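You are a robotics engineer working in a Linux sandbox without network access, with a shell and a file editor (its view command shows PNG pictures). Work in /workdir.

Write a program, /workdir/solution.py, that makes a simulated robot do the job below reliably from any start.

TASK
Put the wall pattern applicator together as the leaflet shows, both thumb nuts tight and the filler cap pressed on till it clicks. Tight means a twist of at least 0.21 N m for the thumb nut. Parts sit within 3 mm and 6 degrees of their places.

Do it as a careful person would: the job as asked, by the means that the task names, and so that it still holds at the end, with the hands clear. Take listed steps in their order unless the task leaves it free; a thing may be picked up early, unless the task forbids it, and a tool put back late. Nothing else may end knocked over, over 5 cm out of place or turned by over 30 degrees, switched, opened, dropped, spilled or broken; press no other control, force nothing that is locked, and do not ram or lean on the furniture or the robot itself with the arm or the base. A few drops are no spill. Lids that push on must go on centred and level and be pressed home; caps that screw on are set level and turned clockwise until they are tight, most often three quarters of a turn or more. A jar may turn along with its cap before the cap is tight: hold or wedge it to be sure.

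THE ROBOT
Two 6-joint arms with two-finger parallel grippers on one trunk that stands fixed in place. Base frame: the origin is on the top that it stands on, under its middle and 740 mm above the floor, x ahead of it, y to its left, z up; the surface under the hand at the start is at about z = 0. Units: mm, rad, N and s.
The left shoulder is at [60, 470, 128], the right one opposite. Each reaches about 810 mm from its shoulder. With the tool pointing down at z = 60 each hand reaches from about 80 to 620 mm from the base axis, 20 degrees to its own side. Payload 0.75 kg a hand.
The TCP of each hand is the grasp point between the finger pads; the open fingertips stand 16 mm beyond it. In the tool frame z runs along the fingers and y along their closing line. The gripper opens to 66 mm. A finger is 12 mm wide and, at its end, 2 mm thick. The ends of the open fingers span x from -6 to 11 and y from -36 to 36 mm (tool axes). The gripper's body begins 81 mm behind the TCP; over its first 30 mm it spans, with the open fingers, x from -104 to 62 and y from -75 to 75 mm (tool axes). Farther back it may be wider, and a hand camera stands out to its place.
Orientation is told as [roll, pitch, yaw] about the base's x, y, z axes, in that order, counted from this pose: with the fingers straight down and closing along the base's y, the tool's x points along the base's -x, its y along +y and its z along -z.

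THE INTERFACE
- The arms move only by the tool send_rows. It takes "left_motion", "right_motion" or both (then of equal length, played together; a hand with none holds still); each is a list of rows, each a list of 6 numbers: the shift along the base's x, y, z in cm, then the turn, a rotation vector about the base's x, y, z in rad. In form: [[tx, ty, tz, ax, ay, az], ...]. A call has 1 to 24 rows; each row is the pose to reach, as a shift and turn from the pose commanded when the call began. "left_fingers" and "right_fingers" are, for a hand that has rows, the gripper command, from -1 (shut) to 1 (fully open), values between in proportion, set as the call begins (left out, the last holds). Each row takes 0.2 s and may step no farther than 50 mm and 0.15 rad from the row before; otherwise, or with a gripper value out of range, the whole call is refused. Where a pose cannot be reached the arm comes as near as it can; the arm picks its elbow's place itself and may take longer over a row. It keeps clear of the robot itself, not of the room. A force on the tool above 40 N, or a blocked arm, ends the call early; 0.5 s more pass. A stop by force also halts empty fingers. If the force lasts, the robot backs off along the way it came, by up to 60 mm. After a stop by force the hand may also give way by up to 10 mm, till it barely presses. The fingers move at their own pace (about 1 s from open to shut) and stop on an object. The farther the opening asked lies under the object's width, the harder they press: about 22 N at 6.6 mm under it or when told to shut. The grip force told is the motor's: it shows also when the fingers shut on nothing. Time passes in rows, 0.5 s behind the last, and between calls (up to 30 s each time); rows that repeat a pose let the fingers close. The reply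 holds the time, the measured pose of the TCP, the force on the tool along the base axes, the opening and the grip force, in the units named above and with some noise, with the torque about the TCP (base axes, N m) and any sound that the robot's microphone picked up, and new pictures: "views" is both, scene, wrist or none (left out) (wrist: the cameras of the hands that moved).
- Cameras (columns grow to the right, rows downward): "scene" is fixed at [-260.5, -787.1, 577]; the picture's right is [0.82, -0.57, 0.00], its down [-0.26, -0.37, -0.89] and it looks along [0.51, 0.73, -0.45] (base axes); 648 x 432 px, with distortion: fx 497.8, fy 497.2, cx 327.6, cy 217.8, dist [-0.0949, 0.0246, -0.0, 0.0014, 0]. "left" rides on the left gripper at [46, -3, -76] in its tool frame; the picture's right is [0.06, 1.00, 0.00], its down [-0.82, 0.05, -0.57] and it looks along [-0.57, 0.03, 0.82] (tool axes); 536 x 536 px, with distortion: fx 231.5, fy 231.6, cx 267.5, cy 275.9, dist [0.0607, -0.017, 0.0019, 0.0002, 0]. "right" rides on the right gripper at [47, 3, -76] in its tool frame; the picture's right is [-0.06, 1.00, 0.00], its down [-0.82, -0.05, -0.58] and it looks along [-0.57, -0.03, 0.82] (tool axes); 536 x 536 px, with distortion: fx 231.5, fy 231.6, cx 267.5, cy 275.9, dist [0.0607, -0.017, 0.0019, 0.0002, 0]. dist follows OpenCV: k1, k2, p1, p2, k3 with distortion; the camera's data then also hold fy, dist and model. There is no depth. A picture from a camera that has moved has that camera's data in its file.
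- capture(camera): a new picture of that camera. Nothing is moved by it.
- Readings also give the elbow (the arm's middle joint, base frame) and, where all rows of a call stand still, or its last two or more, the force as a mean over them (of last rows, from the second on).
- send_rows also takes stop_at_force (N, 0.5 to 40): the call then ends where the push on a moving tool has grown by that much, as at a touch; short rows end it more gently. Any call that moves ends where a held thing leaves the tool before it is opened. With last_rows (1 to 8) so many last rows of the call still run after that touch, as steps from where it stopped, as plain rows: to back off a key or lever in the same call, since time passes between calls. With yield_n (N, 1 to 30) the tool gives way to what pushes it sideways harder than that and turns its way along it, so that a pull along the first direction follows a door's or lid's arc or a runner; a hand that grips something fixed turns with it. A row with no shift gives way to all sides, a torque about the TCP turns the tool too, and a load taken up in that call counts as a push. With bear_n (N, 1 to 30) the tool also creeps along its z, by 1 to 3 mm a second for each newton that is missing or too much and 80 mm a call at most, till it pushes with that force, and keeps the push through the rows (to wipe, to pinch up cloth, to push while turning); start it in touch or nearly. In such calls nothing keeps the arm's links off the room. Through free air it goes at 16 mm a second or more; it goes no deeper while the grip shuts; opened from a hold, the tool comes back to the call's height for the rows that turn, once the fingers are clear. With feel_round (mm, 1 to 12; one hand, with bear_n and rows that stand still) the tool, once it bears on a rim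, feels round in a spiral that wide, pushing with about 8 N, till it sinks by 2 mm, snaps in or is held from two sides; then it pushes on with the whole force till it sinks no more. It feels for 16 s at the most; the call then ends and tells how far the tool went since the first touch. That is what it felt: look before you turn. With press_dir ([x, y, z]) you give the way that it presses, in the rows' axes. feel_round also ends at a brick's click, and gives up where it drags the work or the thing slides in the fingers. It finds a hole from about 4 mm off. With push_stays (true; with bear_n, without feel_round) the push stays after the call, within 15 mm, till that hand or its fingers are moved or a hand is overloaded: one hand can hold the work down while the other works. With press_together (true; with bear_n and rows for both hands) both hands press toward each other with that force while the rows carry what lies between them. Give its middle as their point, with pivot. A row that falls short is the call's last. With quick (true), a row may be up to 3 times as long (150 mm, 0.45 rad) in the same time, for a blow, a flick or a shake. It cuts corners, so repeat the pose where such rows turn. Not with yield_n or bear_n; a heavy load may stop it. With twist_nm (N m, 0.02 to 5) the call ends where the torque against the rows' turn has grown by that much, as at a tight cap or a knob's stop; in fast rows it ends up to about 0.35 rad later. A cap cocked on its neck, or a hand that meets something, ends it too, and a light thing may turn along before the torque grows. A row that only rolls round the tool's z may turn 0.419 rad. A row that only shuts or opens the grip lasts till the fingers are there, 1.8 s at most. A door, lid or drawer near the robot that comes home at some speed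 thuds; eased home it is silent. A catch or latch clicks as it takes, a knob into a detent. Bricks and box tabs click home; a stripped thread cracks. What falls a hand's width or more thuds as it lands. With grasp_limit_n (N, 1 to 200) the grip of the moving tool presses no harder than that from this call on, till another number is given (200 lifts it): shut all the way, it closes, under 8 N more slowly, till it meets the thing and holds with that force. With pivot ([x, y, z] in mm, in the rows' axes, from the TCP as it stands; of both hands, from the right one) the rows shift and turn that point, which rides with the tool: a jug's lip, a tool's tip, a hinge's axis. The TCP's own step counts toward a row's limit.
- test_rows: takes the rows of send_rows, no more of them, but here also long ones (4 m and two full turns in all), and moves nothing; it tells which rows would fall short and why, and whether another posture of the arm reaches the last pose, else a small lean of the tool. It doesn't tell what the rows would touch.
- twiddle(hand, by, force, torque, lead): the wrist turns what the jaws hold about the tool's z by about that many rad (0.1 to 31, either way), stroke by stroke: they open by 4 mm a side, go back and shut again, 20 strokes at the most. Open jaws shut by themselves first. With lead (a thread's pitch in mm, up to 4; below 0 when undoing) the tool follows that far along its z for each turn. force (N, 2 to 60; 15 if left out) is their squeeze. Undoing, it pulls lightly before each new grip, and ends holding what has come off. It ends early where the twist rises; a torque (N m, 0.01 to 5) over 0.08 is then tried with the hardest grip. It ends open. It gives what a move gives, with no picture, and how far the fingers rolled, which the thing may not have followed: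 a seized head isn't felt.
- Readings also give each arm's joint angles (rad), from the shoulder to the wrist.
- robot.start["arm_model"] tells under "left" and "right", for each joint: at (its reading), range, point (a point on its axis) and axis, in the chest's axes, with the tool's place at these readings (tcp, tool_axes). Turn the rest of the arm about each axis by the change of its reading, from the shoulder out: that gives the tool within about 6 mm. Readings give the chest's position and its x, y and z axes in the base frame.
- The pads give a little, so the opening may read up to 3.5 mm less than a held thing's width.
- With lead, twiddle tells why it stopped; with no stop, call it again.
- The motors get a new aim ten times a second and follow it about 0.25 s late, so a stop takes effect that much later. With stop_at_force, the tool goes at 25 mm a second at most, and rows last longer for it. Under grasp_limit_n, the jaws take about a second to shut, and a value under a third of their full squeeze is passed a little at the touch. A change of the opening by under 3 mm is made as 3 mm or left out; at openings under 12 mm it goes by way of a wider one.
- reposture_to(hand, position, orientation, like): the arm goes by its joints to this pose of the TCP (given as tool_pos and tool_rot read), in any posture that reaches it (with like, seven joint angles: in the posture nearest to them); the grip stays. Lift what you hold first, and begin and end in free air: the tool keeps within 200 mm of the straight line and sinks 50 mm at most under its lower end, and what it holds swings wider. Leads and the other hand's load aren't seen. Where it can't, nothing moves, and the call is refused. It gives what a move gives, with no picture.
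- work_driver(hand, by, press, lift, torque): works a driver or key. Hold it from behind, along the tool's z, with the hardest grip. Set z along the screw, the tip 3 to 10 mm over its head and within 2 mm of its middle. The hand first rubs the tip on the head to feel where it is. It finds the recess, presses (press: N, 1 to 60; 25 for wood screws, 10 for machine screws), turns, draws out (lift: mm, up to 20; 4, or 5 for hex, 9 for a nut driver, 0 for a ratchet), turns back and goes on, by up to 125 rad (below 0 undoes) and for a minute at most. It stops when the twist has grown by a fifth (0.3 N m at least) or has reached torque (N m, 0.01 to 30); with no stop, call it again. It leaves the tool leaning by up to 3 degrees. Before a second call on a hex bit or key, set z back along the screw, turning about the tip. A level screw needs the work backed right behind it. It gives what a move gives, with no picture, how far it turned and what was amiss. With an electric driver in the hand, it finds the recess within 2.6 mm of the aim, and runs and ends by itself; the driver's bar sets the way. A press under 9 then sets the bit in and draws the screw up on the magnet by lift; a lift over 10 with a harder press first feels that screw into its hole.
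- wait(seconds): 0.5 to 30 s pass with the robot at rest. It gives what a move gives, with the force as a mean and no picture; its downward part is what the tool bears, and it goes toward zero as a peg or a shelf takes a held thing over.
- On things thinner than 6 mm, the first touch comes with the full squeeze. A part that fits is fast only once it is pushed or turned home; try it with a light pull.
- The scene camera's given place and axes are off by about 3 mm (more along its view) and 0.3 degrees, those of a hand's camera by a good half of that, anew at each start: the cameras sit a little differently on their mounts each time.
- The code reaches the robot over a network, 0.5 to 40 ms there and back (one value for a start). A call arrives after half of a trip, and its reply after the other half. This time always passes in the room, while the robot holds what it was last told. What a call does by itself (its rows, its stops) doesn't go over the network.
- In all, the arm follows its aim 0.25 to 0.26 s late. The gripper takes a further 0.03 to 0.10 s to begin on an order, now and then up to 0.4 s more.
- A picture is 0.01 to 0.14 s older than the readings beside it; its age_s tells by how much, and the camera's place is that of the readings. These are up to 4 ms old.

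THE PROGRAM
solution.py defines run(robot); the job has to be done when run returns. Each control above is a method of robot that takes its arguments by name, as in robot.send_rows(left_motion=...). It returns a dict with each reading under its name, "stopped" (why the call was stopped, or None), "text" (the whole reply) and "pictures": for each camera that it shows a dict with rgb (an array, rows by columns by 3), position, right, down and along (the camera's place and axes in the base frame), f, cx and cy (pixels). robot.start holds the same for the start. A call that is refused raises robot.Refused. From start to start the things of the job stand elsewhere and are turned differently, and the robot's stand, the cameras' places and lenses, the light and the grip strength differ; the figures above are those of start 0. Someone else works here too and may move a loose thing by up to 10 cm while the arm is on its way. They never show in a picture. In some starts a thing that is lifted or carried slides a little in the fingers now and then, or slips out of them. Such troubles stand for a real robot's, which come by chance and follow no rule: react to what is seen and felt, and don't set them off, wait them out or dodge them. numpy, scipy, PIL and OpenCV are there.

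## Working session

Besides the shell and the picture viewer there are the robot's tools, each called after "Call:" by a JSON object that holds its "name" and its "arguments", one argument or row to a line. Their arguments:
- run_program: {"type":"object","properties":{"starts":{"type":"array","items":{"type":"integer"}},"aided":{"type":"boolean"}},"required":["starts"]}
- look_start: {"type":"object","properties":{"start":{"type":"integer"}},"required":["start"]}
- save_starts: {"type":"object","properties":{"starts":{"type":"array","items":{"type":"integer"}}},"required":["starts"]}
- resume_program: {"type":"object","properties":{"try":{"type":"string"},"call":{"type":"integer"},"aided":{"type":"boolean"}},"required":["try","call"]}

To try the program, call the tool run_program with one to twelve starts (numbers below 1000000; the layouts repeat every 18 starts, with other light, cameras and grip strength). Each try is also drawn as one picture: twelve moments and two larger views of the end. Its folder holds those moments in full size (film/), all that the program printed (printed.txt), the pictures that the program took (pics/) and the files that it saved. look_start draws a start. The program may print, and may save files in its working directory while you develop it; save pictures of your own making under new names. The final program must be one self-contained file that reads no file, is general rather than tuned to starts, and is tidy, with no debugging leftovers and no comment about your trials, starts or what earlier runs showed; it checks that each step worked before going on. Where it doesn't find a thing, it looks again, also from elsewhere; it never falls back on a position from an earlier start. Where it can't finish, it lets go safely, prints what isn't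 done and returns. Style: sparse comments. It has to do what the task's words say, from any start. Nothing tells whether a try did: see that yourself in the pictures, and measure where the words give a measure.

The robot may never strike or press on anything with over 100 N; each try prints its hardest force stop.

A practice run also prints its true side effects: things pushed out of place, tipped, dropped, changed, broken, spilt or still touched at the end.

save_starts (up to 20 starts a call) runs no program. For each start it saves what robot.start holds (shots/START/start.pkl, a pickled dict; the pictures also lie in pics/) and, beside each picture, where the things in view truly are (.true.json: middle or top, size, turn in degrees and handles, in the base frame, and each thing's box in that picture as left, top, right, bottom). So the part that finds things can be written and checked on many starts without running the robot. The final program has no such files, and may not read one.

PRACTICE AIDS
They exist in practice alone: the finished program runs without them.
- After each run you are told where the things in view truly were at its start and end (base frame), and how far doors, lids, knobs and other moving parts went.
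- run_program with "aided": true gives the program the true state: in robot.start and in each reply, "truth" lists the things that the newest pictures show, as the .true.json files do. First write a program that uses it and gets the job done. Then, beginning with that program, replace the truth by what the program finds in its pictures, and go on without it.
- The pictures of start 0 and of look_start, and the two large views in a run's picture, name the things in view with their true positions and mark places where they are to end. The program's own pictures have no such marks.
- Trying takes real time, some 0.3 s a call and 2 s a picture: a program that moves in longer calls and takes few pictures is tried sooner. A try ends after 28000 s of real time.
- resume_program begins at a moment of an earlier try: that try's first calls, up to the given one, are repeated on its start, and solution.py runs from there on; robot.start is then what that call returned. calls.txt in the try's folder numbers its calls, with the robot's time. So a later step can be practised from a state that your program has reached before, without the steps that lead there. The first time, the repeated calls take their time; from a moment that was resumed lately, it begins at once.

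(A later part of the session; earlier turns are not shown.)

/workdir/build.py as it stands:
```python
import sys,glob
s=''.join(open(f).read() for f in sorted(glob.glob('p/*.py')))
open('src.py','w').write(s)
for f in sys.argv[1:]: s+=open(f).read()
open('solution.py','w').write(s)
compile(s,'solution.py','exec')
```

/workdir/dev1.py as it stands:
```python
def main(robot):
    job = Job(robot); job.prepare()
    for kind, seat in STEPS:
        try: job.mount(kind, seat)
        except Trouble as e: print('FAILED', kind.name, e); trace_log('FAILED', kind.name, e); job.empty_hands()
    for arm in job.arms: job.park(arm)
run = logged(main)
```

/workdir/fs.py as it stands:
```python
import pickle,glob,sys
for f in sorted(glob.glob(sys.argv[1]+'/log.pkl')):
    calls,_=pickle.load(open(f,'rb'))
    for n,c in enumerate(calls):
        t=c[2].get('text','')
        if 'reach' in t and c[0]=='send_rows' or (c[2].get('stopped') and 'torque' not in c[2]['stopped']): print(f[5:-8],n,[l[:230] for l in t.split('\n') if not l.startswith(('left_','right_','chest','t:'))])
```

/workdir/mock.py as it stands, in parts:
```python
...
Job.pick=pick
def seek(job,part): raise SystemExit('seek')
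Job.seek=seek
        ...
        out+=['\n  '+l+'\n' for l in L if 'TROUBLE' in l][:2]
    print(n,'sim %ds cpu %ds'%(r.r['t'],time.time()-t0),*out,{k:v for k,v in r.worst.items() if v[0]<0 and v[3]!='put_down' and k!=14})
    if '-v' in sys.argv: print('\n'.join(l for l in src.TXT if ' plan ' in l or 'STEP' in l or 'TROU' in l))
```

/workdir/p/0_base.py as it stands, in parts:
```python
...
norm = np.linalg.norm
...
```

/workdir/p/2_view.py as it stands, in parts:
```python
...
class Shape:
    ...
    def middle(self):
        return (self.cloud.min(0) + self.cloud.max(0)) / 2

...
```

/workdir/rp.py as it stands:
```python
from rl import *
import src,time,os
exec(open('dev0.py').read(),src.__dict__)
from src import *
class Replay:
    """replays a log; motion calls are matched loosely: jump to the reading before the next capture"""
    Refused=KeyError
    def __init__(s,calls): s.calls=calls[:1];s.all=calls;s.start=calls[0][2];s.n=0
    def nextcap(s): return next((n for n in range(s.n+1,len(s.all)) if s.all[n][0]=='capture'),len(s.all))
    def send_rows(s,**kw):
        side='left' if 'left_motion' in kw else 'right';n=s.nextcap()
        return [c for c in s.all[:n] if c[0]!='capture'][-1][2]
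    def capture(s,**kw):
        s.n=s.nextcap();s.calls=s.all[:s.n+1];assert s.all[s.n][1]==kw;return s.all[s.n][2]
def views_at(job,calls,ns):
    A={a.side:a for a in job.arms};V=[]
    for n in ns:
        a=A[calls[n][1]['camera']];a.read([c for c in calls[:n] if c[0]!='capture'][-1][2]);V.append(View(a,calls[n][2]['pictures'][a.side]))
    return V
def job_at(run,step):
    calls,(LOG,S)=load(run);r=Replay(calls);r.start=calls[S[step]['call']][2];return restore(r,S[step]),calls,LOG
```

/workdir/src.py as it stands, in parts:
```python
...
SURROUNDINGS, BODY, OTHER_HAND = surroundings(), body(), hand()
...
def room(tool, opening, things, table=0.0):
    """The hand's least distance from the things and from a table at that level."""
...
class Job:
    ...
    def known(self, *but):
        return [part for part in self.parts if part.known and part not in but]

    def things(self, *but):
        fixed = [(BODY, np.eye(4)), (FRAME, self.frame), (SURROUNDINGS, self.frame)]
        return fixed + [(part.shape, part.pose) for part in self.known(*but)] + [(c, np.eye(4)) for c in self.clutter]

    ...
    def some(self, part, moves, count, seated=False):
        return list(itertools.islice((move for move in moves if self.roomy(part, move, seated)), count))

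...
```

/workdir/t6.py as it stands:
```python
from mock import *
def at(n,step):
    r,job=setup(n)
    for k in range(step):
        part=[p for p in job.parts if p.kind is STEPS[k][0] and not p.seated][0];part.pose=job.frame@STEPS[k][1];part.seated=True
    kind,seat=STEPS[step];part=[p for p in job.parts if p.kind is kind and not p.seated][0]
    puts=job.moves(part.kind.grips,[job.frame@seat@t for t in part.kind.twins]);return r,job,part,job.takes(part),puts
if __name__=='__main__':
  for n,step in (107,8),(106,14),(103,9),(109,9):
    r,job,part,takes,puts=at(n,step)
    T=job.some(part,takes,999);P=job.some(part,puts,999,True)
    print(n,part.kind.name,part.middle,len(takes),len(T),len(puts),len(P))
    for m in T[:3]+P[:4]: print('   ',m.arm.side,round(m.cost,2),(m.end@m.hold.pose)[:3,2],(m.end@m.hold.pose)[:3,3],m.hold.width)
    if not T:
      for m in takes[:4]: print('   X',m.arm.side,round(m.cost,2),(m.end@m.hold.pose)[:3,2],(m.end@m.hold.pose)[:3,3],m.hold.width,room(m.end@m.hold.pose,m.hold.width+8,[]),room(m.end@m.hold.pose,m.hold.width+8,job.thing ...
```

```bash
cd /workdir && sed -i 's/, -999\?)/, -np.inf)/' p/7_job.py && python3 build.py dev0.py dev1.py && seq 100 117 | OMP_NUM_THREADS=1 xargs -P2 -n1 python3 mock.py 2>&1 | cut -c1-330 | tail -50
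```

```text
100 sim 850s cpu 17s 0:LL 1:rrLL 2:rrLL 3:RR 4:RR 5:RR 6:LL 7:LL 8:LL 9:RR 10:LL 11:RR 12:rrLL 13:rrRR 14:RR {12: (np.float64(-2.2), 'right', array([161., -38.,  14.]), 'let_down', 'put_down'), 13: (np.float64(-4.1), 'right', array([159.,  38.,  14.]), 'let_down', 'put_down')}
101 sim 871s cpu 17s 0:rrLL 1:rrLL 2:LL 3:rrLL 4:RR 5:RR 6:LL 7:LL 8:LL 9:RR 10:rrLL 11:RR 12:LL 13:RR 14:LL {10: (np.float64(-5.2), 'right', array([139., -78.,  11.]), 'let_down', 'put_down')}
103 sim 865s cpu 19s 0:LL 1:LL 2:rrLL 3:RR 4:RR 5:RR 6:LL 7:LL 8:LL 9:rr 10:rrLL 11:RR 12:rrLL 13:rrRR 14:RR {9: (np.float64(-7.4), 'right', array([ 390., -217.,    9.]), 'pick', 'fetch'), 10: (np.float64(-5.1), 'right', array([160.,  41.,  12.]), 'let_down', 'put_down'), 12: (np.float64(-2.1), 'right', array([161., -39.,  15.])
102 sim 871s cpu 20s 0:LL 1:rrLL 2:rrLL 3:RR 4:RR 5:rrLL 6:LL 7:LL 8:LL 9:RR 10:rrLL 11:RR 12:rrLL 13:RR 14:RR {2: (np.float64(-2.2), 'right', array([83.,  4., 45.]), 'pick', 'pick'), 10: (np.float64(-5.2), 'right', array([160.,   2.,  11.]), 'let_down', 'put_down'), 12: (np.float64(-2.2), 'right', array([159.,   2.,  14.]), 'le
104 sim 843s cpu 17s 0:LL 1:rrLL 2:rrLL 3:RR 4:RR 5:RR 6:LL 7:LL 8:LL 9:RR 10:rrLL 11:RR 12:rrLL 13:RR 14:RR {10: (np.float64(-7.0), 'right', array([120., 118.,  12.]), 'let_down', 'put_down'), 11: (np.float64(-0.6), 'right', array([ 377., -380.,   21.]), 'pick', 'pick'), 12: (np.float64(-3.2), 'right', array([120.,  79.,  13.])
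105 sim 857s cpu 18s 0:LL 1:rrLL 2:rrLL 3:RR 4:rrRR 5:RR 6:LL 7:LL 8:LL 9:RR 10:rrLL 11:RR 12:LL 13:RR 14:RR {10: (np.float64(-5.7), 'right', array([160., -36.,  11.]), 'let_down', 'put_down')}
107 sim 808s cpu 15s 0:LL 1:rrLL 2:rrLL 3:RR 4:RR 5:RR 6:LL 7:LL 8:LL 9:RR 10:RR 11:RR 12:rrLL 13:RR 14:RR {12: (np.float64(-4.0), 'right', array([160.,  78.,  15.]), 'let_down', 'put_down')}
106 sim 950s cpu 22s 0:LL 1:LL 2:LL 3:LL 4:rrLL 5:rrLL 6:LL 7:LL 8:LL 9:rr 10:rrLL 11:RR 12:LL 13:rrLL 14:llLL {4: (np.float64(-0.6), 'right', array([124.,  92.,  17.]), 'let_down', 'put_down'), 9: (np.float64(-7.5), 'right', array([ 198., -302.,    9.]), 'pick', 'pick'), 10: (np.float64(-5.2), 'right', array([139., -58.,  11.])
108 sim 850s cpu 15s 0:rrLL 1:rrLL 2:rrLL 3:RR 4:RR 5:RR 6:LL 7:LL 8:LL 9:RR 10:LL 11:RR 12:LL 13:rrRR 14:RR {10: (np.float64(-0.7), 'left', array([ 294., -155.,   18.]), 'pick', 'pick'), 13: (np.float64(-3.9), 'right', array([160.,  37.,  15.]), 'let_down', 'put_down')}
109 sim 927s cpu 20s 0:LL 1:rrLL 2:rrLL 3:RR 4:RR 5:RR 6:LL 7:LL 8:LL 9:rr 10:rrLL 11:RRRR 
  329 TROUBLE keeper bar there is no clear way
 12:rrLL 13:RR 14:RR {9: (np.float64(-7.2), 'right', array([ 534., -310.,    9.]), 'pick', 'fetch'), 10: (np.float64(-5.2), 'right', array([140.,  42.,  11.]), 'let_down', 'put_down'), 11: (np.float64(-5.7), 'right', array([  80., -116.,   11.]), 'let_down', 'put_down'), 12: (np.float64(-3.1), 'right', array([160.,  -0.,  13.]),
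110 sim 760s cpu 15s 0:LL 1:LL 2:rrLL 3:RR 4:RR 5:RR 6:LL 7:LL 8:LL 9:RR 10:RR 11:RR 12:rrLL 13:RR 14:RR {12: (np.float64(-2.2), 'right', array([161., -38.,  14.]), 'let_down', 'put_down')}
seek
112 sim 785s cpu 17s 0:LL 1:LL 2:rrLL 3:RR 4:RR 5:RR 6:LL 7:LL 8:LL 9:RR 10:rrLL 11:RR 12:rrLL 13:RR 14:RR {10: (np.float64(-5.2), 'right', array([140., -38.,  11.]), 'let_down', 'put_down'), 12: (np.float64(-2.2), 'right', array([161., -38.,  14.]), 'let_down', 'put_down')}
113 sim 806s cpu 19s 0:rrLL 1:LL 2:rrLL 3:RR 4:RR 5:RR 6:LL 7:LL 8:LL 9:RR 10:LL 11:RR 12:rrLL 13:RR 14:LL {10: (np.float64(-0.6), 'left', array([ 104., -188.,   18.]), 'pick', 'pick'), 11: (np.float64(-2.5), 'right', array([ 339., -335.,   19.]), 'pick', 'pick'), 12: (np.float64(-2.6), 'right', array([161.,   3.,  14.]), 'let_d
seek
114 sim 887s cpu 26s 0:rrLL 1:rrLL 2:rrLL 3:RR 4:RR 5:RR 6:LL 7:LL 8:LL 9:rr 10:LL 11:RR 12:rrLL 13:RR 14:RR {9: (np.float64(-7.4), 'right', array([ 581., -203.,    9.]), 'pick', 'pick'), 12: (np.float64(-3.1), 'right', array([120.,  79.,  13.]), 'let_down', 'put_down')}
116 sim 871s cpu 24s 0:rrLL 1:rrLL 2:rrLL 3:RR 4:RR 5:RR 6:LL 7:LL 8:LL 9:rr 10:LL 11:RR 12:rrLL 13:RR 14:RR {9: (np.float64(-6.8), 'right', array([ 553., -316.,   10.]), 'pick', 'fetch'), 12: (np.float64(-2.1), 'right', array([161., -39.,  15.]), 'let_down', 'put_down')}
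117 sim 721s cpu 20s 0:LL 1:llLL 2:RR 3:RR 4:RR 5:RR 6:LL 7:LL 8:LL 9:rr 10:RR 11:RR 12:RR 13:RR 14:RR {9: (np.float64(-7.4), 'right', array([ 476., -348.,    9.]), 'pick', 'fetch')}
```

```bash
cd /workdir
sed -i "s/v\[3\]!='put_down' and k!=14/v[3] not in ('put_down','let_down') and k not in (9,14) and v[0]<-1/" mock.py; sed -i "s/def seek(job,part): raise SystemExit('seek')/def seek(job,part): print(*src.TXT[-6:],sep='\\\\n');raise SystemExit('seek')/" mock.py; for n in 111 115; do python3 mock.py $n 2>&1 | tail -8 | cut -c1-200; done; cat t1.py
```

```text
180 plan bearing block True right [-0.  0. -1.]
181 pick <src.Part object at 0x7f9e544134d0> <__main__.FV object at 0x7f9e51873a10> Fit(pose=array([[  -0.86,   -0.51,    0.  ,  134.46],
       [   0.51,   -0.86,    0.  , -372.88],
       [   0.  ,    0.  ,    1.  ,    0.02],
       [   0.  ,    0.  ,    0.  ,    1.  ]]), score=1, count=100, information=None) [0. 0. 0. 0. 0. 0.]
181 last 1 100 [ 134.46 -372.88    0.02] bearing block [136.0, -375.0, 13.0] yaw -124.0 tilt 0
181 TROUBLE bearing block there is no way to hold it
seek
205 plan wiper True right [-0.  0. -1.]
209 pick <src.Part object at 0x7fe122ddb050> <__main__.FV object at 0x7fe1090614a0> Fit(pose=array([[  -0.13,    0.03,    0.99,  336.28],
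       [  -0.01,   -1.  ,    0.03, -209.6 ],
       [   0.99,   -0.  ,    0.13,    1.61],
       [   0.  ,    0.  ,    0.  ,    1.  ]]), score=1, count=100, information=None) [0. 0. 0. 0. 0. 0.]
209 last 1 100 [ 336.28 -209.6     1.61] paint wiper [360.0, -207.0, 5.0] yaw -88.0 tilt 81
209 TROUBLE wiper there is no way to hold it
seek
# offline: stock-taking on the survey runs -> v/stock_<run>.pkl
from rp import *
import sys
run=sys.argv[1];calls,_=load(run);r=src.TAP[0]=Replay(calls);job=Job(r);t=time.time();job.prepare()
pickle.dump((snapshot(job),calls[-1][2]),open(f'v/stock_{run}.pkl','wb'))
bad=[l for l in src.TXT if 'None' in l and 'stand' not in l]
print(run[-3:],'%ds'%(time.time()-t),'unknown',[p.kind.name for p in job.parts if not p.known],bad,[l[9:50] for l in src.TXT if 'found wiper 0' in l or 'found wiper 1' in l],sum(len(c.cloud) for c in job.clutter),[(p.kind.name,p.pose[2,2].round(1)) for p in job.parts if p.known and p.pose[2,2]<.95])
```

```bash
cd /workdir && (ls runs | grep '^02[23]_' | OMP_NUM_THREADS=1 xargs -P2 -n1 python3 t1.py 2>&1 | cut -c1-220 | tail -20); cat > t9.py <<'E'
from t6 import *
for n,step,pt in (111,5,(136,-375)),(115,9,(360,-207)):
    r,job,part,takes,puts=at(n,step)
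    part=min([p for p in job.parts if p.kind is part.kind],key=lambda p:norm(p.middle[:2]-pt));part.seated=False
    takes=job.takes(part);print(n,part.middle,len(takes),len(job.some(part,takes,99)))
    for m in takes[:40:2]:
        T=m.end@m.hold.pose;print('  ',m.arm.side,round(m.cost,2),m.hold.width,T[:3,2],T[:3,3].round(1),sorted((float(round(room(T,m.hold.width+8,[t],-np.inf),1)),k) for k,t in enumerate(job.things(part)))[:2],len(job.known(part))+3)
E
python3 t9.py 2>&1 | tail -40
```

```text
100 27s unknown [] [] ['wiper 0.95 [ 463.31 -210.04   28.01] [ 0.'] 3577 []
101 28s unknown [] [] ['wiper 0.91 [ 409.18 -163.41   27.99] [-0.'] 8278 []
102 27s unknown [] [] ['wiper 0.89 [ 468.02 -207.87   28.02] [0.0'] 4498 []
103 28s unknown [] [] ['wiper 0.75 [ 393.83 -184.45    4.61] [0.9'] 5509 [('wiper', np.float64(0.1))]
104 27s unknown [] [] ['wiper 0.88 [ 461.25 -214.71   28.01] [ 0.'] 3724 [('keeper bar', np.float64(0.9))]
105 27s unknown [] [] ['wiper 0.87 [ 467.77 -209.36   27.99] [-0.'] 4262 []
106 27s unknown [] [] ['wiper 0.93 [ 231.49 -301.77    4.68] [0.9'] 6769 [('wiper', np.float64(0.1))]
107 26s unknown [] [] ['wiper 0.80 [ 452.   -316.18   27.97] [ 0.'] 4502 []
108 28s unknown [] [] ['wiper 0.79 [ 456.85 -214.34   28.02] [ 0.'] 4219 []
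109 28s unknown [] [] ['wiper 0.88 [ 557.32 -286.41    4.52] [ 0.'] 4208 [('wiper', np.float64(0.1))]
111 27s unknown [] [] ['wiper 1.02 [518.18 -95.25   4.72] [0.99 0'] 7443 [('wiper', np.float64(0.1))]
110 27s unknown [] [] ['wiper 0.88 [ 460.53 -314.97   28.04] [ 0.'] 6193 []
112 27s unknown [] [] ['wiper 0.87 [ 454.32 -210.2    28.  ] [ 0.'] 5511 []
113 27s unknown [] [] ['wiper 0.85 [ 459.77 -211.94   27.97] [0. '] 5047 [('keeper bar', np.float64(0.9))]
115 26s unknown [] [] ['wiper 0.83 [ 358.57 -209.01    4.64] [ 0.'] 8279 [('wiper', np.float64(0.1))]
114 27s unknown [] [] ['wiper 0.89 [ 573.93 -170.73    4.66] [ 0.'] 10131 [('wiper', np.float64(0.1))]
116 28s unknown [] [] ['wiper 0.91 [ 563.92 -284.9     4.49] [0.9'] 3404 [('wiper', np.float64(0.1))]
117 28s unknown [] [] ['wiper 0.98 [ 471.29 -314.99    4.71] [ 0.'] 8345 [('wiper', np.float64(0.1))]
111 [  19.94 -191.5    13.01] 70 54
   right 0.73 14 [ 0.17 -0.03 -0.98] [  15.7 -190.7   26.1] [(40.2, 15), (inf, 0)] 18
   right 0.83 14 [ 0.33 -0.07 -0.94] [  13.5 -190.2   25.1] [(40.3, 15), (inf, 0)] 18
   right 0.95 14 [-0.34  0.07 -0.94] [  26.3 -192.8   25.1] [(40.0, 15), (53.0, 16)] 18
   right 1.03 14 [-0.  0. -1.] [  21.9 -191.9   26.6] [(39.1, 15), (83.2, 16)] 18
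   right 1.11 14 [-0.49  0.1  -0.87] [  28.3 -193.2   23.8] [(40.8, 16), (41.5, 15)] 18
   right 1.29 14 [-0.34  0.07 -0.94] [  22.7 -192.1   26.5] [(39.5, 15), (59.1, 16)] 18
   right 1.39 14 [-0.63  0.13 -0.77] [  30.  -193.6   22.1] [(30.8, 16), (44.3, 15)] 18
   right 1.66 14 [-0.72  0.15 -0.68] [  31.  -193.8   20.8] [(25.6, 16), (34.2, 13)] 18
   right 1.73 14 [ 0.17 -0.03 -0.98] [  15.7 -190.7   23.1] [(40.1, 15), (inf, 0)] 18
   right 1.77 14 [-0.  0. -1.] [  18.  -191.1   23.6] [(39.4, 15), (82.4, 16)] 18
   right 1.89 14 [ 0.49 -0.1  -0.87] [  15.  -190.5   25.8] [(39.5, 15), (inf, 0)] 18
   right 1.94 14 [-0.34  0.07 -0.94] [  26.3 -192.8   22.1] [(40.0, 15), (50.3, 16)] 18
   right 1.97 14 [-0.79  0.16 -0.59] [  31.9 -193.9   19.4] [(10.9, 29), (22.4, 16)] 18
   right 2.01 20 [-0.  0. -1.] [  20.3 -189.6   26.6] [(47.9, 15), (inf, 0)] 18
   right 2.05 14 [ 0.49 -0.1  -0.87] [  11.6 -189.8   20.8] [(38.8, 15), (inf, 0)] 18
   right 2.1 20 [ 0.03  0.17 -0.98] [  19.8 -192.1   26.7] [(57.2, 15), (72.3, 16)] 18
   right 2.21 20 [-0.07 -0.33 -0.94] [  21.3 -184.8   25. ] [(14.0, 0), (36.9, 15)] 18
   right 2.27 14 [-0.63  0.13 -0.77] [  27.  -192.9   24.7] [(43.1, 15), (43.1, 16)] 18
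   right 2.32 14 [ 0.63 -0.13 -0.77] [  12.9 -190.1   24.7] [(38.6, 15), (inf, 0)] 18
   right 2.39 14 [-0.63  0.13 -0.77] [  30.  -193.6   19.1] [(29.6, 16), (44.3, 15)] 18
115 [ 358.57 -209.01    4.64] 4 0
   right 1.6 45.5 [-0.  0. -1.] [ 357.8 -172.1   15.5] [(-0.5, 17), (15.9, 35)] 18
   right 2.26 45.5 [-0.  0. -1.] [ 359.8 -246.    15.2] [(-3.0, 17), (9.4, 35)] 18
```

```bash
cd /workdir && ls && wc -l p/*.py
```

```text
a1.py
a2.py
a3.py
a4.py
a5.py
a6.py
base0.py
build.py
cache.py
cal.py
cam_004_start0.pkl
cam_006_start0.pkl
cam_006_start13.pkl
dev0.py
dev1.py
dev_a.py
dev_b.py
dev_c.py
dev_d.py
dev_h.py
dev_m.py
dev_n.py
dev_s.py
dev_state.py
e1.py
e2.py
en.py
eng.py
fs.py
lg.py
logs.py
m3.py
m9.py
mock.py
mont.py
mp.py
nb.py
off.py
old
p
p_v1
pics
plot.py
rl.py
rp.py
runs
sag.py
sh.py
shots
sight_014_start0.pkl
solution.py
src.py
st.py
start0
state.py
sub.py
t1.py
t2.py
t3.py
t4.py
t5.py
t6.py
t7.py
t8.py
t9.py
top.py
tx.py
v
z.py
  130 p/0_base.py
  193 p/1_arm.py
  330 p/2_view.py
  105 p/3_parts.py
   97 p/4_calib.py
  150 p/5_plan.py
  131 p/6_find.py
  330 p/7_job.py
  383 p/7_job2.py
   16 p/8_run.py
 1865 total
```

```bash
cd /workdir && cat p/7_job.py
```

```text
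# ---------------------------------------------------------------- the job

STEPS = [*((BLOCK, shift(x, s * RAIL, 44)) for s in (1, -1) for x in (52, 0, -52)),
         (SPONGE, shift(0, 0, 60.5)), (PATTERN, shift(-52, 0, 60.5)), (SCOOP, shift(52, 0, 60.5)),
         (WIPER, shift(SLOT, 0, 40.5)),
         *((BAR, shift(0, s * RAIL, 70)) for s in (1, -1)),
         *((NUT, shift(STUD, s * RAIL, 80)) for s in (1, -1)),
         (CAP, shift(*NECK, TOP))]
SURVEY = [(-15, 260, 0), (35, 200, 0), (85, 240, 0), (88, 410, 0), (60, 400, 0), (52, 480, 25), (30, 480, 25),
          (25, 400, 0), (5, 440, 25)]
FRAME_VIEWS = [(330, 10, 0, 0), (250, 15, -18, -50), (240, 0, 10, -100), (260, 35, 0, -20),
               (250, 15, 18, 50), (240, 0, -10, 100), (240, 20, 0, 150)]
Move = namedtuple("Move", "cost arm hold end")


def rest_pose(arm):
    return around_shoulder(arm, -25, 210, 300)


class Job:
    def __init__(self, robot):
        self.arms = [Arm(robot, side) for side in SIDE]
        self.parts = [Part(kind) for kind, _ in STEPS] + [Part(STAND)]
        self.frame, self.clutter, self.goal = None, [], (None, None)
        self.letdowns = []  # where a kind of part seemed to be and was not
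        self.snags = []  # the arms' goals when something went wrong
        self.daring = 0  # by how many mm the hand may now come closer to other things

    def known(self, *but):
        return [part for part in self.parts if part.known and part not in but]

    def things(self, *but):
        fixed = [(BODY, np.eye(4)), (FRAME, self.frame), (SURROUNDINGS, self.frame)]
        return fixed + [(part.shape, part.pose) for part in self.known(*but)] + [(c, np.eye(4)) for c in self.clutter]

    def blinds(self, *but):
        return [solid for part in self.known(*but) for solid in moved(part.shape.solids, part.pose)]

    # ---- getting to know the place

    def survey(self, arm):
        views = []
        for azimuth, radius, tilt in SURVEY:
            arm.swing(arm.solve(around_shoulder(arm, azimuth, radius, 300, tilt)), opening=66)
            views.append(arm.look())
        arm.swing(arm.solve(rest_pose(arm)))
        return views

    def prepare(self):
        for arm in self.arms:
            arm.swing(arm.solve(rest_pose(arm)), opening=66)
        survey, closer = [], []
        for arm in self.arms:
            survey += self.survey(arm)
            find_mount(arm, survey[-len(SURVEY):])
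        for view in survey:
            view.update()
        rough = frame_outline(survey)
        if rough is None:
            raise Trouble("the frame is not to be seen")
        guesses = [rough @ turn(k * math.pi / 2 * Z) @ shift(-26) for k in range(4)]
        for arm in self.arms:
            for distance, tilt, lean, spin in FRAME_VIEWS:
                q = viewpoint(arm, rough[:3, 3] + TOP * Z, distance, tilt, lean, spin)
                if q is not None:
                    arm.swing(q)
                    closer.append(arm.look())
                    seen = sight_frame(closer[-1], guesses, len(arm.sightings) < 3)
                    if seen is not None:
                        self.frame = calibrate(self.arms, seen if self.frame is None else self.frame)
                        guesses = [self.frame]
            arm.swing(arm.solve(rest_pose(arm)))
            arm.parked = True
            if len(arm.sightings) < 3:
                raise Trouble("the frame is not recognised")
        for view in survey:
            view.update()
            if view.shows(apply(self.frame, FRAME.points)).mean() > 0.5:
                sight_frame(view, guesses, False)
        self.frame = calibrate(self.arms, self.frame)
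        for view in survey + closer:
            view.update()
        self.take_stock(Overview(survey + closer))

    def take_stock(self, overview):
        for kind in SPONGE, PATTERN, SCOOP, STAND, WIPER, BAR, CAP, NUT, BLOCK:
            self.identify([part for part in self.parts if part.kind is kind and not part.known], overview)
        self.clutter = overview.clutter(self.things())

    def identify(self, missing, overview, raised=()):
        """Gives the missing parts, all of one kind, the likeliest poses that no known part explains."""
        if not missing:
            return
        kind, blinds = missing[0].kind, moved(FRAME.solids, self.frame)
        found = candidates(kind, len(missing), overview, (*kind.lifts, *raised), self.things(), blinds)
        for stand in self.known():
            if kind is WIPER and stand.kind is STAND:
                score, pose = recognise(kind, [stand.pose @ shift(z=5.5) @ kind.rests[0]], overview.views,
                                        blinds + moved(stand.shape.solids, stand.pose))
                found.append((score + 0.15, pose))
        found.sort(key=lambda pair: 0.15 * sum(k is kind and norm(at - pair[1][:3, 3]) < 20
                                               for k, at in self.letdowns) - pair[0])
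        for merit, pose in found:
            others = [part for part in self.known() if part.kind is not STAND or kind is not WIPER]
            if missing and merit > 0.62 and not any(Part(kind, pose).meets(other) for other in others):
                part, *missing = missing
                part.pose, part.known = pose, True
                trace_log("found", kind.name, merit, part.middle, pose[2, :3], truth_near(part.middle))
                for shape in self.clutter:
                    shape.cloud = shape.cloud[norm(shape.cloud - part.middle, axis=1) > part.shape.radius + 12]

    def seek(self, part):
        """Looks for a part round where it last was, then all over the table."""
        heights = (20, 45, 60, 85)
        if part.pose is not None:
            point, views = part.middle * [1, 1, 0], []
            arm = min(self.arms, key=lambda arm: norm(point - shoulder(arm.side)))
            for distance, tilt, lean, spin in (320, 0, 0, 0), (280, 10, -15, -70), (280, 10, 15, 70):
                q = viewpoint(arm, point, distance, tilt, lean, spin)
                if q is not None and room(arm.tool(q), 66, self.things()) > 20:
                    self.travel(arm, arm.tool(q), opening=66)
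                    views.append(arm.look())
            if views:
                self.identify([part], Overview(views, point[:2], (240, 240)), heights)
        if not part.known:
            for arm in self.arms:
                self.park(arm)
            self.identify([part], Overview([view for arm in self.arms for view in self.survey(arm)]), heights)
        if not part.known:
            part.pose = None
            raise Trouble("it is nowhere to be seen")

    # ---- moving about

    def aloft(self, arm, tool, height):
        """Poses within reach above this one, with hand and load at that height; the nearest first."""
        points = [*finger_corners(arm.width), PALM_CORNERS]
        if arm.load:
            points.append(apply(arm.held, arm.load.shape.cloud))
        M = shift(z=max(0, height - apply(tool, np.concatenate(points))[:, 2].min())) @ tool
        azimuth = heading(arm, tool[:3, 3])
        shifts = [shift(*turn((azimuth + a * DEG) * Z)[:3, 0] * back) for back in (10, 20, 35, 60, 90, 130)
                  for a in (180, 0, 120, -120)]
        return itertools.islice((S @ M for S in (np.eye(4), *shifts) if arm.solve(S @ M, 0.05) is not None), 8)

    def gap(self, arm, tool, things):
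        """How far the hand and its load stay from the things, up to 15 mm."""
        least = min(15, room(tool, arm.width, things))
        if arm.load:
            points = apply(tool @ arm.held, arm.load.shape.cloud[::5])
            least = min(least, *(clearance(shape.solids, apply(inv(M), points)) for shape, M in things))
        return least

    def route(self, arm, goal):
        """Joint vectors that lead straight to a near goal, or else up, across and down to it."""
        things = self.things(arm.load) + [(OTHER_HAND, other.tool()) for other in self.arms if other is not arm]
        start, dice = arm.tool(), np.random.default_rng(len(self.snags))

        def clear(path, *ends):
            least = min(self.gap(arm, M, things) for M in ends)
            return all(self.gap(arm, arm.tool(q), things) > min(least, 0.7 * least) - 0.5 - self.daring for q in path)

        def straight(a, b):
            try:
                path = arm.straight(a, b)
            except Trouble:
                return None
            return path if clear(arm.straight(a, b, 12), a, b) else None

        distance, angle = apart(start, goal)
        if distance < 110 and angle < 0.6 and not arm.load and (direct := straight(start, goal)):
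            return direct
        for height in 108, 150, 210, 280:
            rise = next((path for up in self.aloft(arm, start, height) if (path := straight(start, up))), None)
            over = next((over for over in self.aloft(arm, goal, height) if straight(over, goal)), None)
            if rise is None or over is None:
                continue
            first, last = rise[-1], arm.solve(over, 0.07)
            for k in range(14):
                via = first + dice.random(6) * (last - first) + dice.normal([0, -0.2, 0.1, 0, 0, 0], [0.2] * 3 + [0] * 3)
                across = arm.arc(first, via.clip(LOW, HIGH))[:-2] + arm.arc(via.clip(LOW, HIGH), last) if k else arm.arc(first, last)
                lowest = min(arm.tool(q)[2, 3] for q in across)
                if lowest > min(arm.tool(first)[2, 3], over[2, 3]) - 20 and clear(across, arm.tool(first), over):
                    return rise[:-2] + across[:-1] + arm.straight(over, goal)
        raise Trouble("there is no clear way")

    def park(self, arm):
        if not arm.parked:
            arm.follow(self.route(arm, rest_pose(arm)))
            arm.parked = True

    def travel(self, arm, goal, **options):
        for other in self.arms:
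            if other is not arm and not other.load:
                self.park(other)
        path = self.route(arm, goal)
        arm.parked = False
        arm.follow(path, **options)

    # ---- planning

    def effort(self, arm, tool):
        """The arm's strain at this pose, and more where something like it went wrong before."""
        cost = strain(arm, tool)
        gaps = [apart(tool, M) for other, M in self.snags if other is arm and cost is not None]
        return cost and cost + 1.5 * sum(distance < 40 and angle < 0.15 for distance, angle in gaps)

    def moves(self, choice, ends):
        """Every way of either arm to use one of these holds at one of these poses, easiest first."""
        tools = [(hold, end, end @ hold.pose) for hold in choice for end in ends]
        found = [Move(cost + hold.cost, arm, hold, end) for hold, end, tool in tools
                 if tool[2, 2] < -0.55 and abs(tool[2, 1]) < 0.65
                 for arm in self.arms if (cost := self.effort(arm, tool)) is not None]
        return sorted(found, key=lambda move: move.cost)

    def roomy(self, part, move, seated=False):
        tool, things = move.end @ move.hold.pose, self.things(part)
        if seated:
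            return passable(shift(z=part.kind.loose) @ tool, move.hold.width + 3, things, 0, 0.5)
        return passable(tool, move.hold.width + 8, things, table_under(part, move.end), 1 - self.daring)

    def takes(self, part):
        """The moves that could pick the part up; an arm that is already there keeps its way."""
        found = []
        for move in self.moves(part.kind.holds, [part.pose]):
            distance, angle = apart(move.arm.tool(), part.pose @ move.hold.pose)
            found.append(move._replace(cost=move.cost + min(0.5, distance / 1000 + angle)))
        return sorted(found, key=lambda move: move.cost)

    def straight_in(self, part, takes, puts, limit):
        """The easiest move that both picks the part up and seats it, or None."""
        take = {(move.arm, id(move.hold)): move for move in takes}
        pairs = [(take[put.arm, id(put.hold)], put) for put in puts if (put.arm, id(put.hold)) in take]
        blocked = set()
        for first, put in sorted(pairs, key=lambda pair: pair[0].cost + pair[1].cost):
            if first.cost + put.cost - put.hold.cost < limit and id(put.hold) not in blocked:
                if not self.roomy(part, first):
                    blocked.add(id(put.hold))
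                elif self.roomy(part, put, True):
                    return put
        return None

    def some(self, part, moves, count, seated=False):
        return list(itertools.islice((move for move in moves if self.roomy(part, move, seated)), count))

    def places(self, part, rest):
        """Poses for the part on free table that lies well within both arms' reach."""
        cloud = np.concatenate([apply(M, shape.cloud) for shape, M in self.things(part)])
        taken, outline = KDTree(cloud[cloud[:, 2] < 120, :2]), apply(rest, part.shape.cloud[::3])
        grid = sorted(itertools.product(range(80, 460, 20), range(-340, 341, 20)), key=lambda p: math.hypot(p[0] - 170, p[1]))
        spots, poses = [], []
        for spot in grid:
            if len(spots) < 16 and math.hypot(*spot) > 115 and all(math.dist(spot, other) > 35 for other in spots):
                turned = (shift(*spot) @ turn(yaw * DEG * Z) for yaw in range(0, 360, 30))
                free = [M @ rest for M in turned if taken.query(apply(M, outline)[:, :2])[0].min() > 20]
                spots += [spot] * bool(free)
                poses += free
        return poses

    def relay(self, part, takes, puts):
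        """The move to a free place from which the part is easier to seat, turning it upright on the way."""
        def usable(hold, rest):
            tool = rest @ hold.pose
            return tool[2, 2] < -0.55 and abs(tool[2, 1]) < 0.55 and room(tool, hold.width + 8, [], table_under(part, rest)) > 1

        kind = part.kind
        for level, rest in enumerate(kind.steady):
            if level and rest[2, 2] < part.pose[2, 2] - 0.5:
                break
            firsts = self.some(part, (move for move in takes if usable(move.hold, rest)), 10)
            seconds = self.some(part, puts, 6, True) if level == 0 else [
                Move(hold.cost, arm, hold, None) for hold in kind.holds for arm in self.arms if usable(hold, rest)
                and any(usable(hold, other) for other in kind.steady if other[2, 2] > rest[2, 2] + 0.5)][:12]
            options = []
            for pose in self.places(part, rest) if firsts else []:
                both = [[move._replace(cost=move.cost + cost, end=pose) for move in moves
                         if (cost := self.effort(move.arm, pose @ move.hold.pose)) is not None] for moves in (firsts, seconds)]
                if all(both):
                    options.append([min(moves, key=lambda move: move.cost) for moves in both])
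            for pair in sorted(options, key=lambda pair: pair[0].cost + pair[1].cost):
                if all(self.roomy(part, move) and room(move.end @ move.hold.pose, 66, [(BODY, np.eye(4))], -np.inf) > 25
                       for move in pair):
                    return pair[0]
        return None

    def meeting(self, part, takes, puts):
        """The moves of the two arms that pass the wiper from one to the other."""
        takes, puts, options = self.some(part, takes, 8), self.some(part, puts, None, True), []
        pairs = [(take.cost + put.cost - min(gap, 45) / 15, take, put) for take in takes for put in puts
                 if take.arm is not put.arm and (gap := room(take.hold.pose, 66, [(OTHER_HAND, put.hold.pose)], -np.inf)) > 20]
        for x, y, yaw, roll in itertools.product((220, 300), (-100, 0, 100), range(0, 360, 20), (-45, 45)):
            pose, known = shift(x, y, 190) @ turn(yaw * DEG * Z) @ turn(roll * DEG * Y), {}
            for cost, *pair in pairs:
                for move in pair:
                    if id(move) not in known:
                        known[id(move)] = self.effort(move.arm, pose @ move.hold.pose)
                costs = [known[id(move)] for move in pair]
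                if None not in costs:
                    options.append((cost + sum(costs) + 2 * max(costs), pose, *pair))
        for _, pose, take, put in sorted(options, key=lambda option: option[0]):
            if all(room(pose @ move.hold.pose @ shift(z=-back), 66, self.things(part)) > 30
                   for move in (take, put) for back in (0, 90)):
                return take._replace(end=pose), put
        return None, None

    def plan(self, part, puts, relays):
        """The next move with the part, and the move that seats it if that can follow without setting it down."""
        takes = self.takes(part)
        easy = [move for move in takes if relays or move.cost - move.hold.cost < 3]
        move = put = self.straight_in(part, easy, puts, 5.5)
        if move is None and part.kind is not WIPER and relays < 3:
            move = self.relay(part, takes, puts)
        if move is None:
            move = put = self.straight_in(part, takes, puts, 12)
        if move is None and part.kind is WIPER:
            return self.meeting(part, takes, puts)
        return move, put

    def overlook(self, part):
        """An arm and a pose of its tool from which to have a closer look at the part."""
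        tools = [(arm, placed(outward(heading(arm, part.middle), tilt * DEG), part.middle + 15 * Z))
                 for arm in self.arms for tilt in (-30, 0, 25, 50)]
        tools = [(cost + 3 * (room(tool, 66, [(BODY, np.eye(4))], -np.inf) < 5), arm, tool) for arm, tool in tools
                 if (cost := self.effort(arm, tool)) is not None]
        if not tools:
            self.doubt(part)
            raise Trouble("it is out of reach")
        return min(tools, key=lambda option: option[0])[1:]
```

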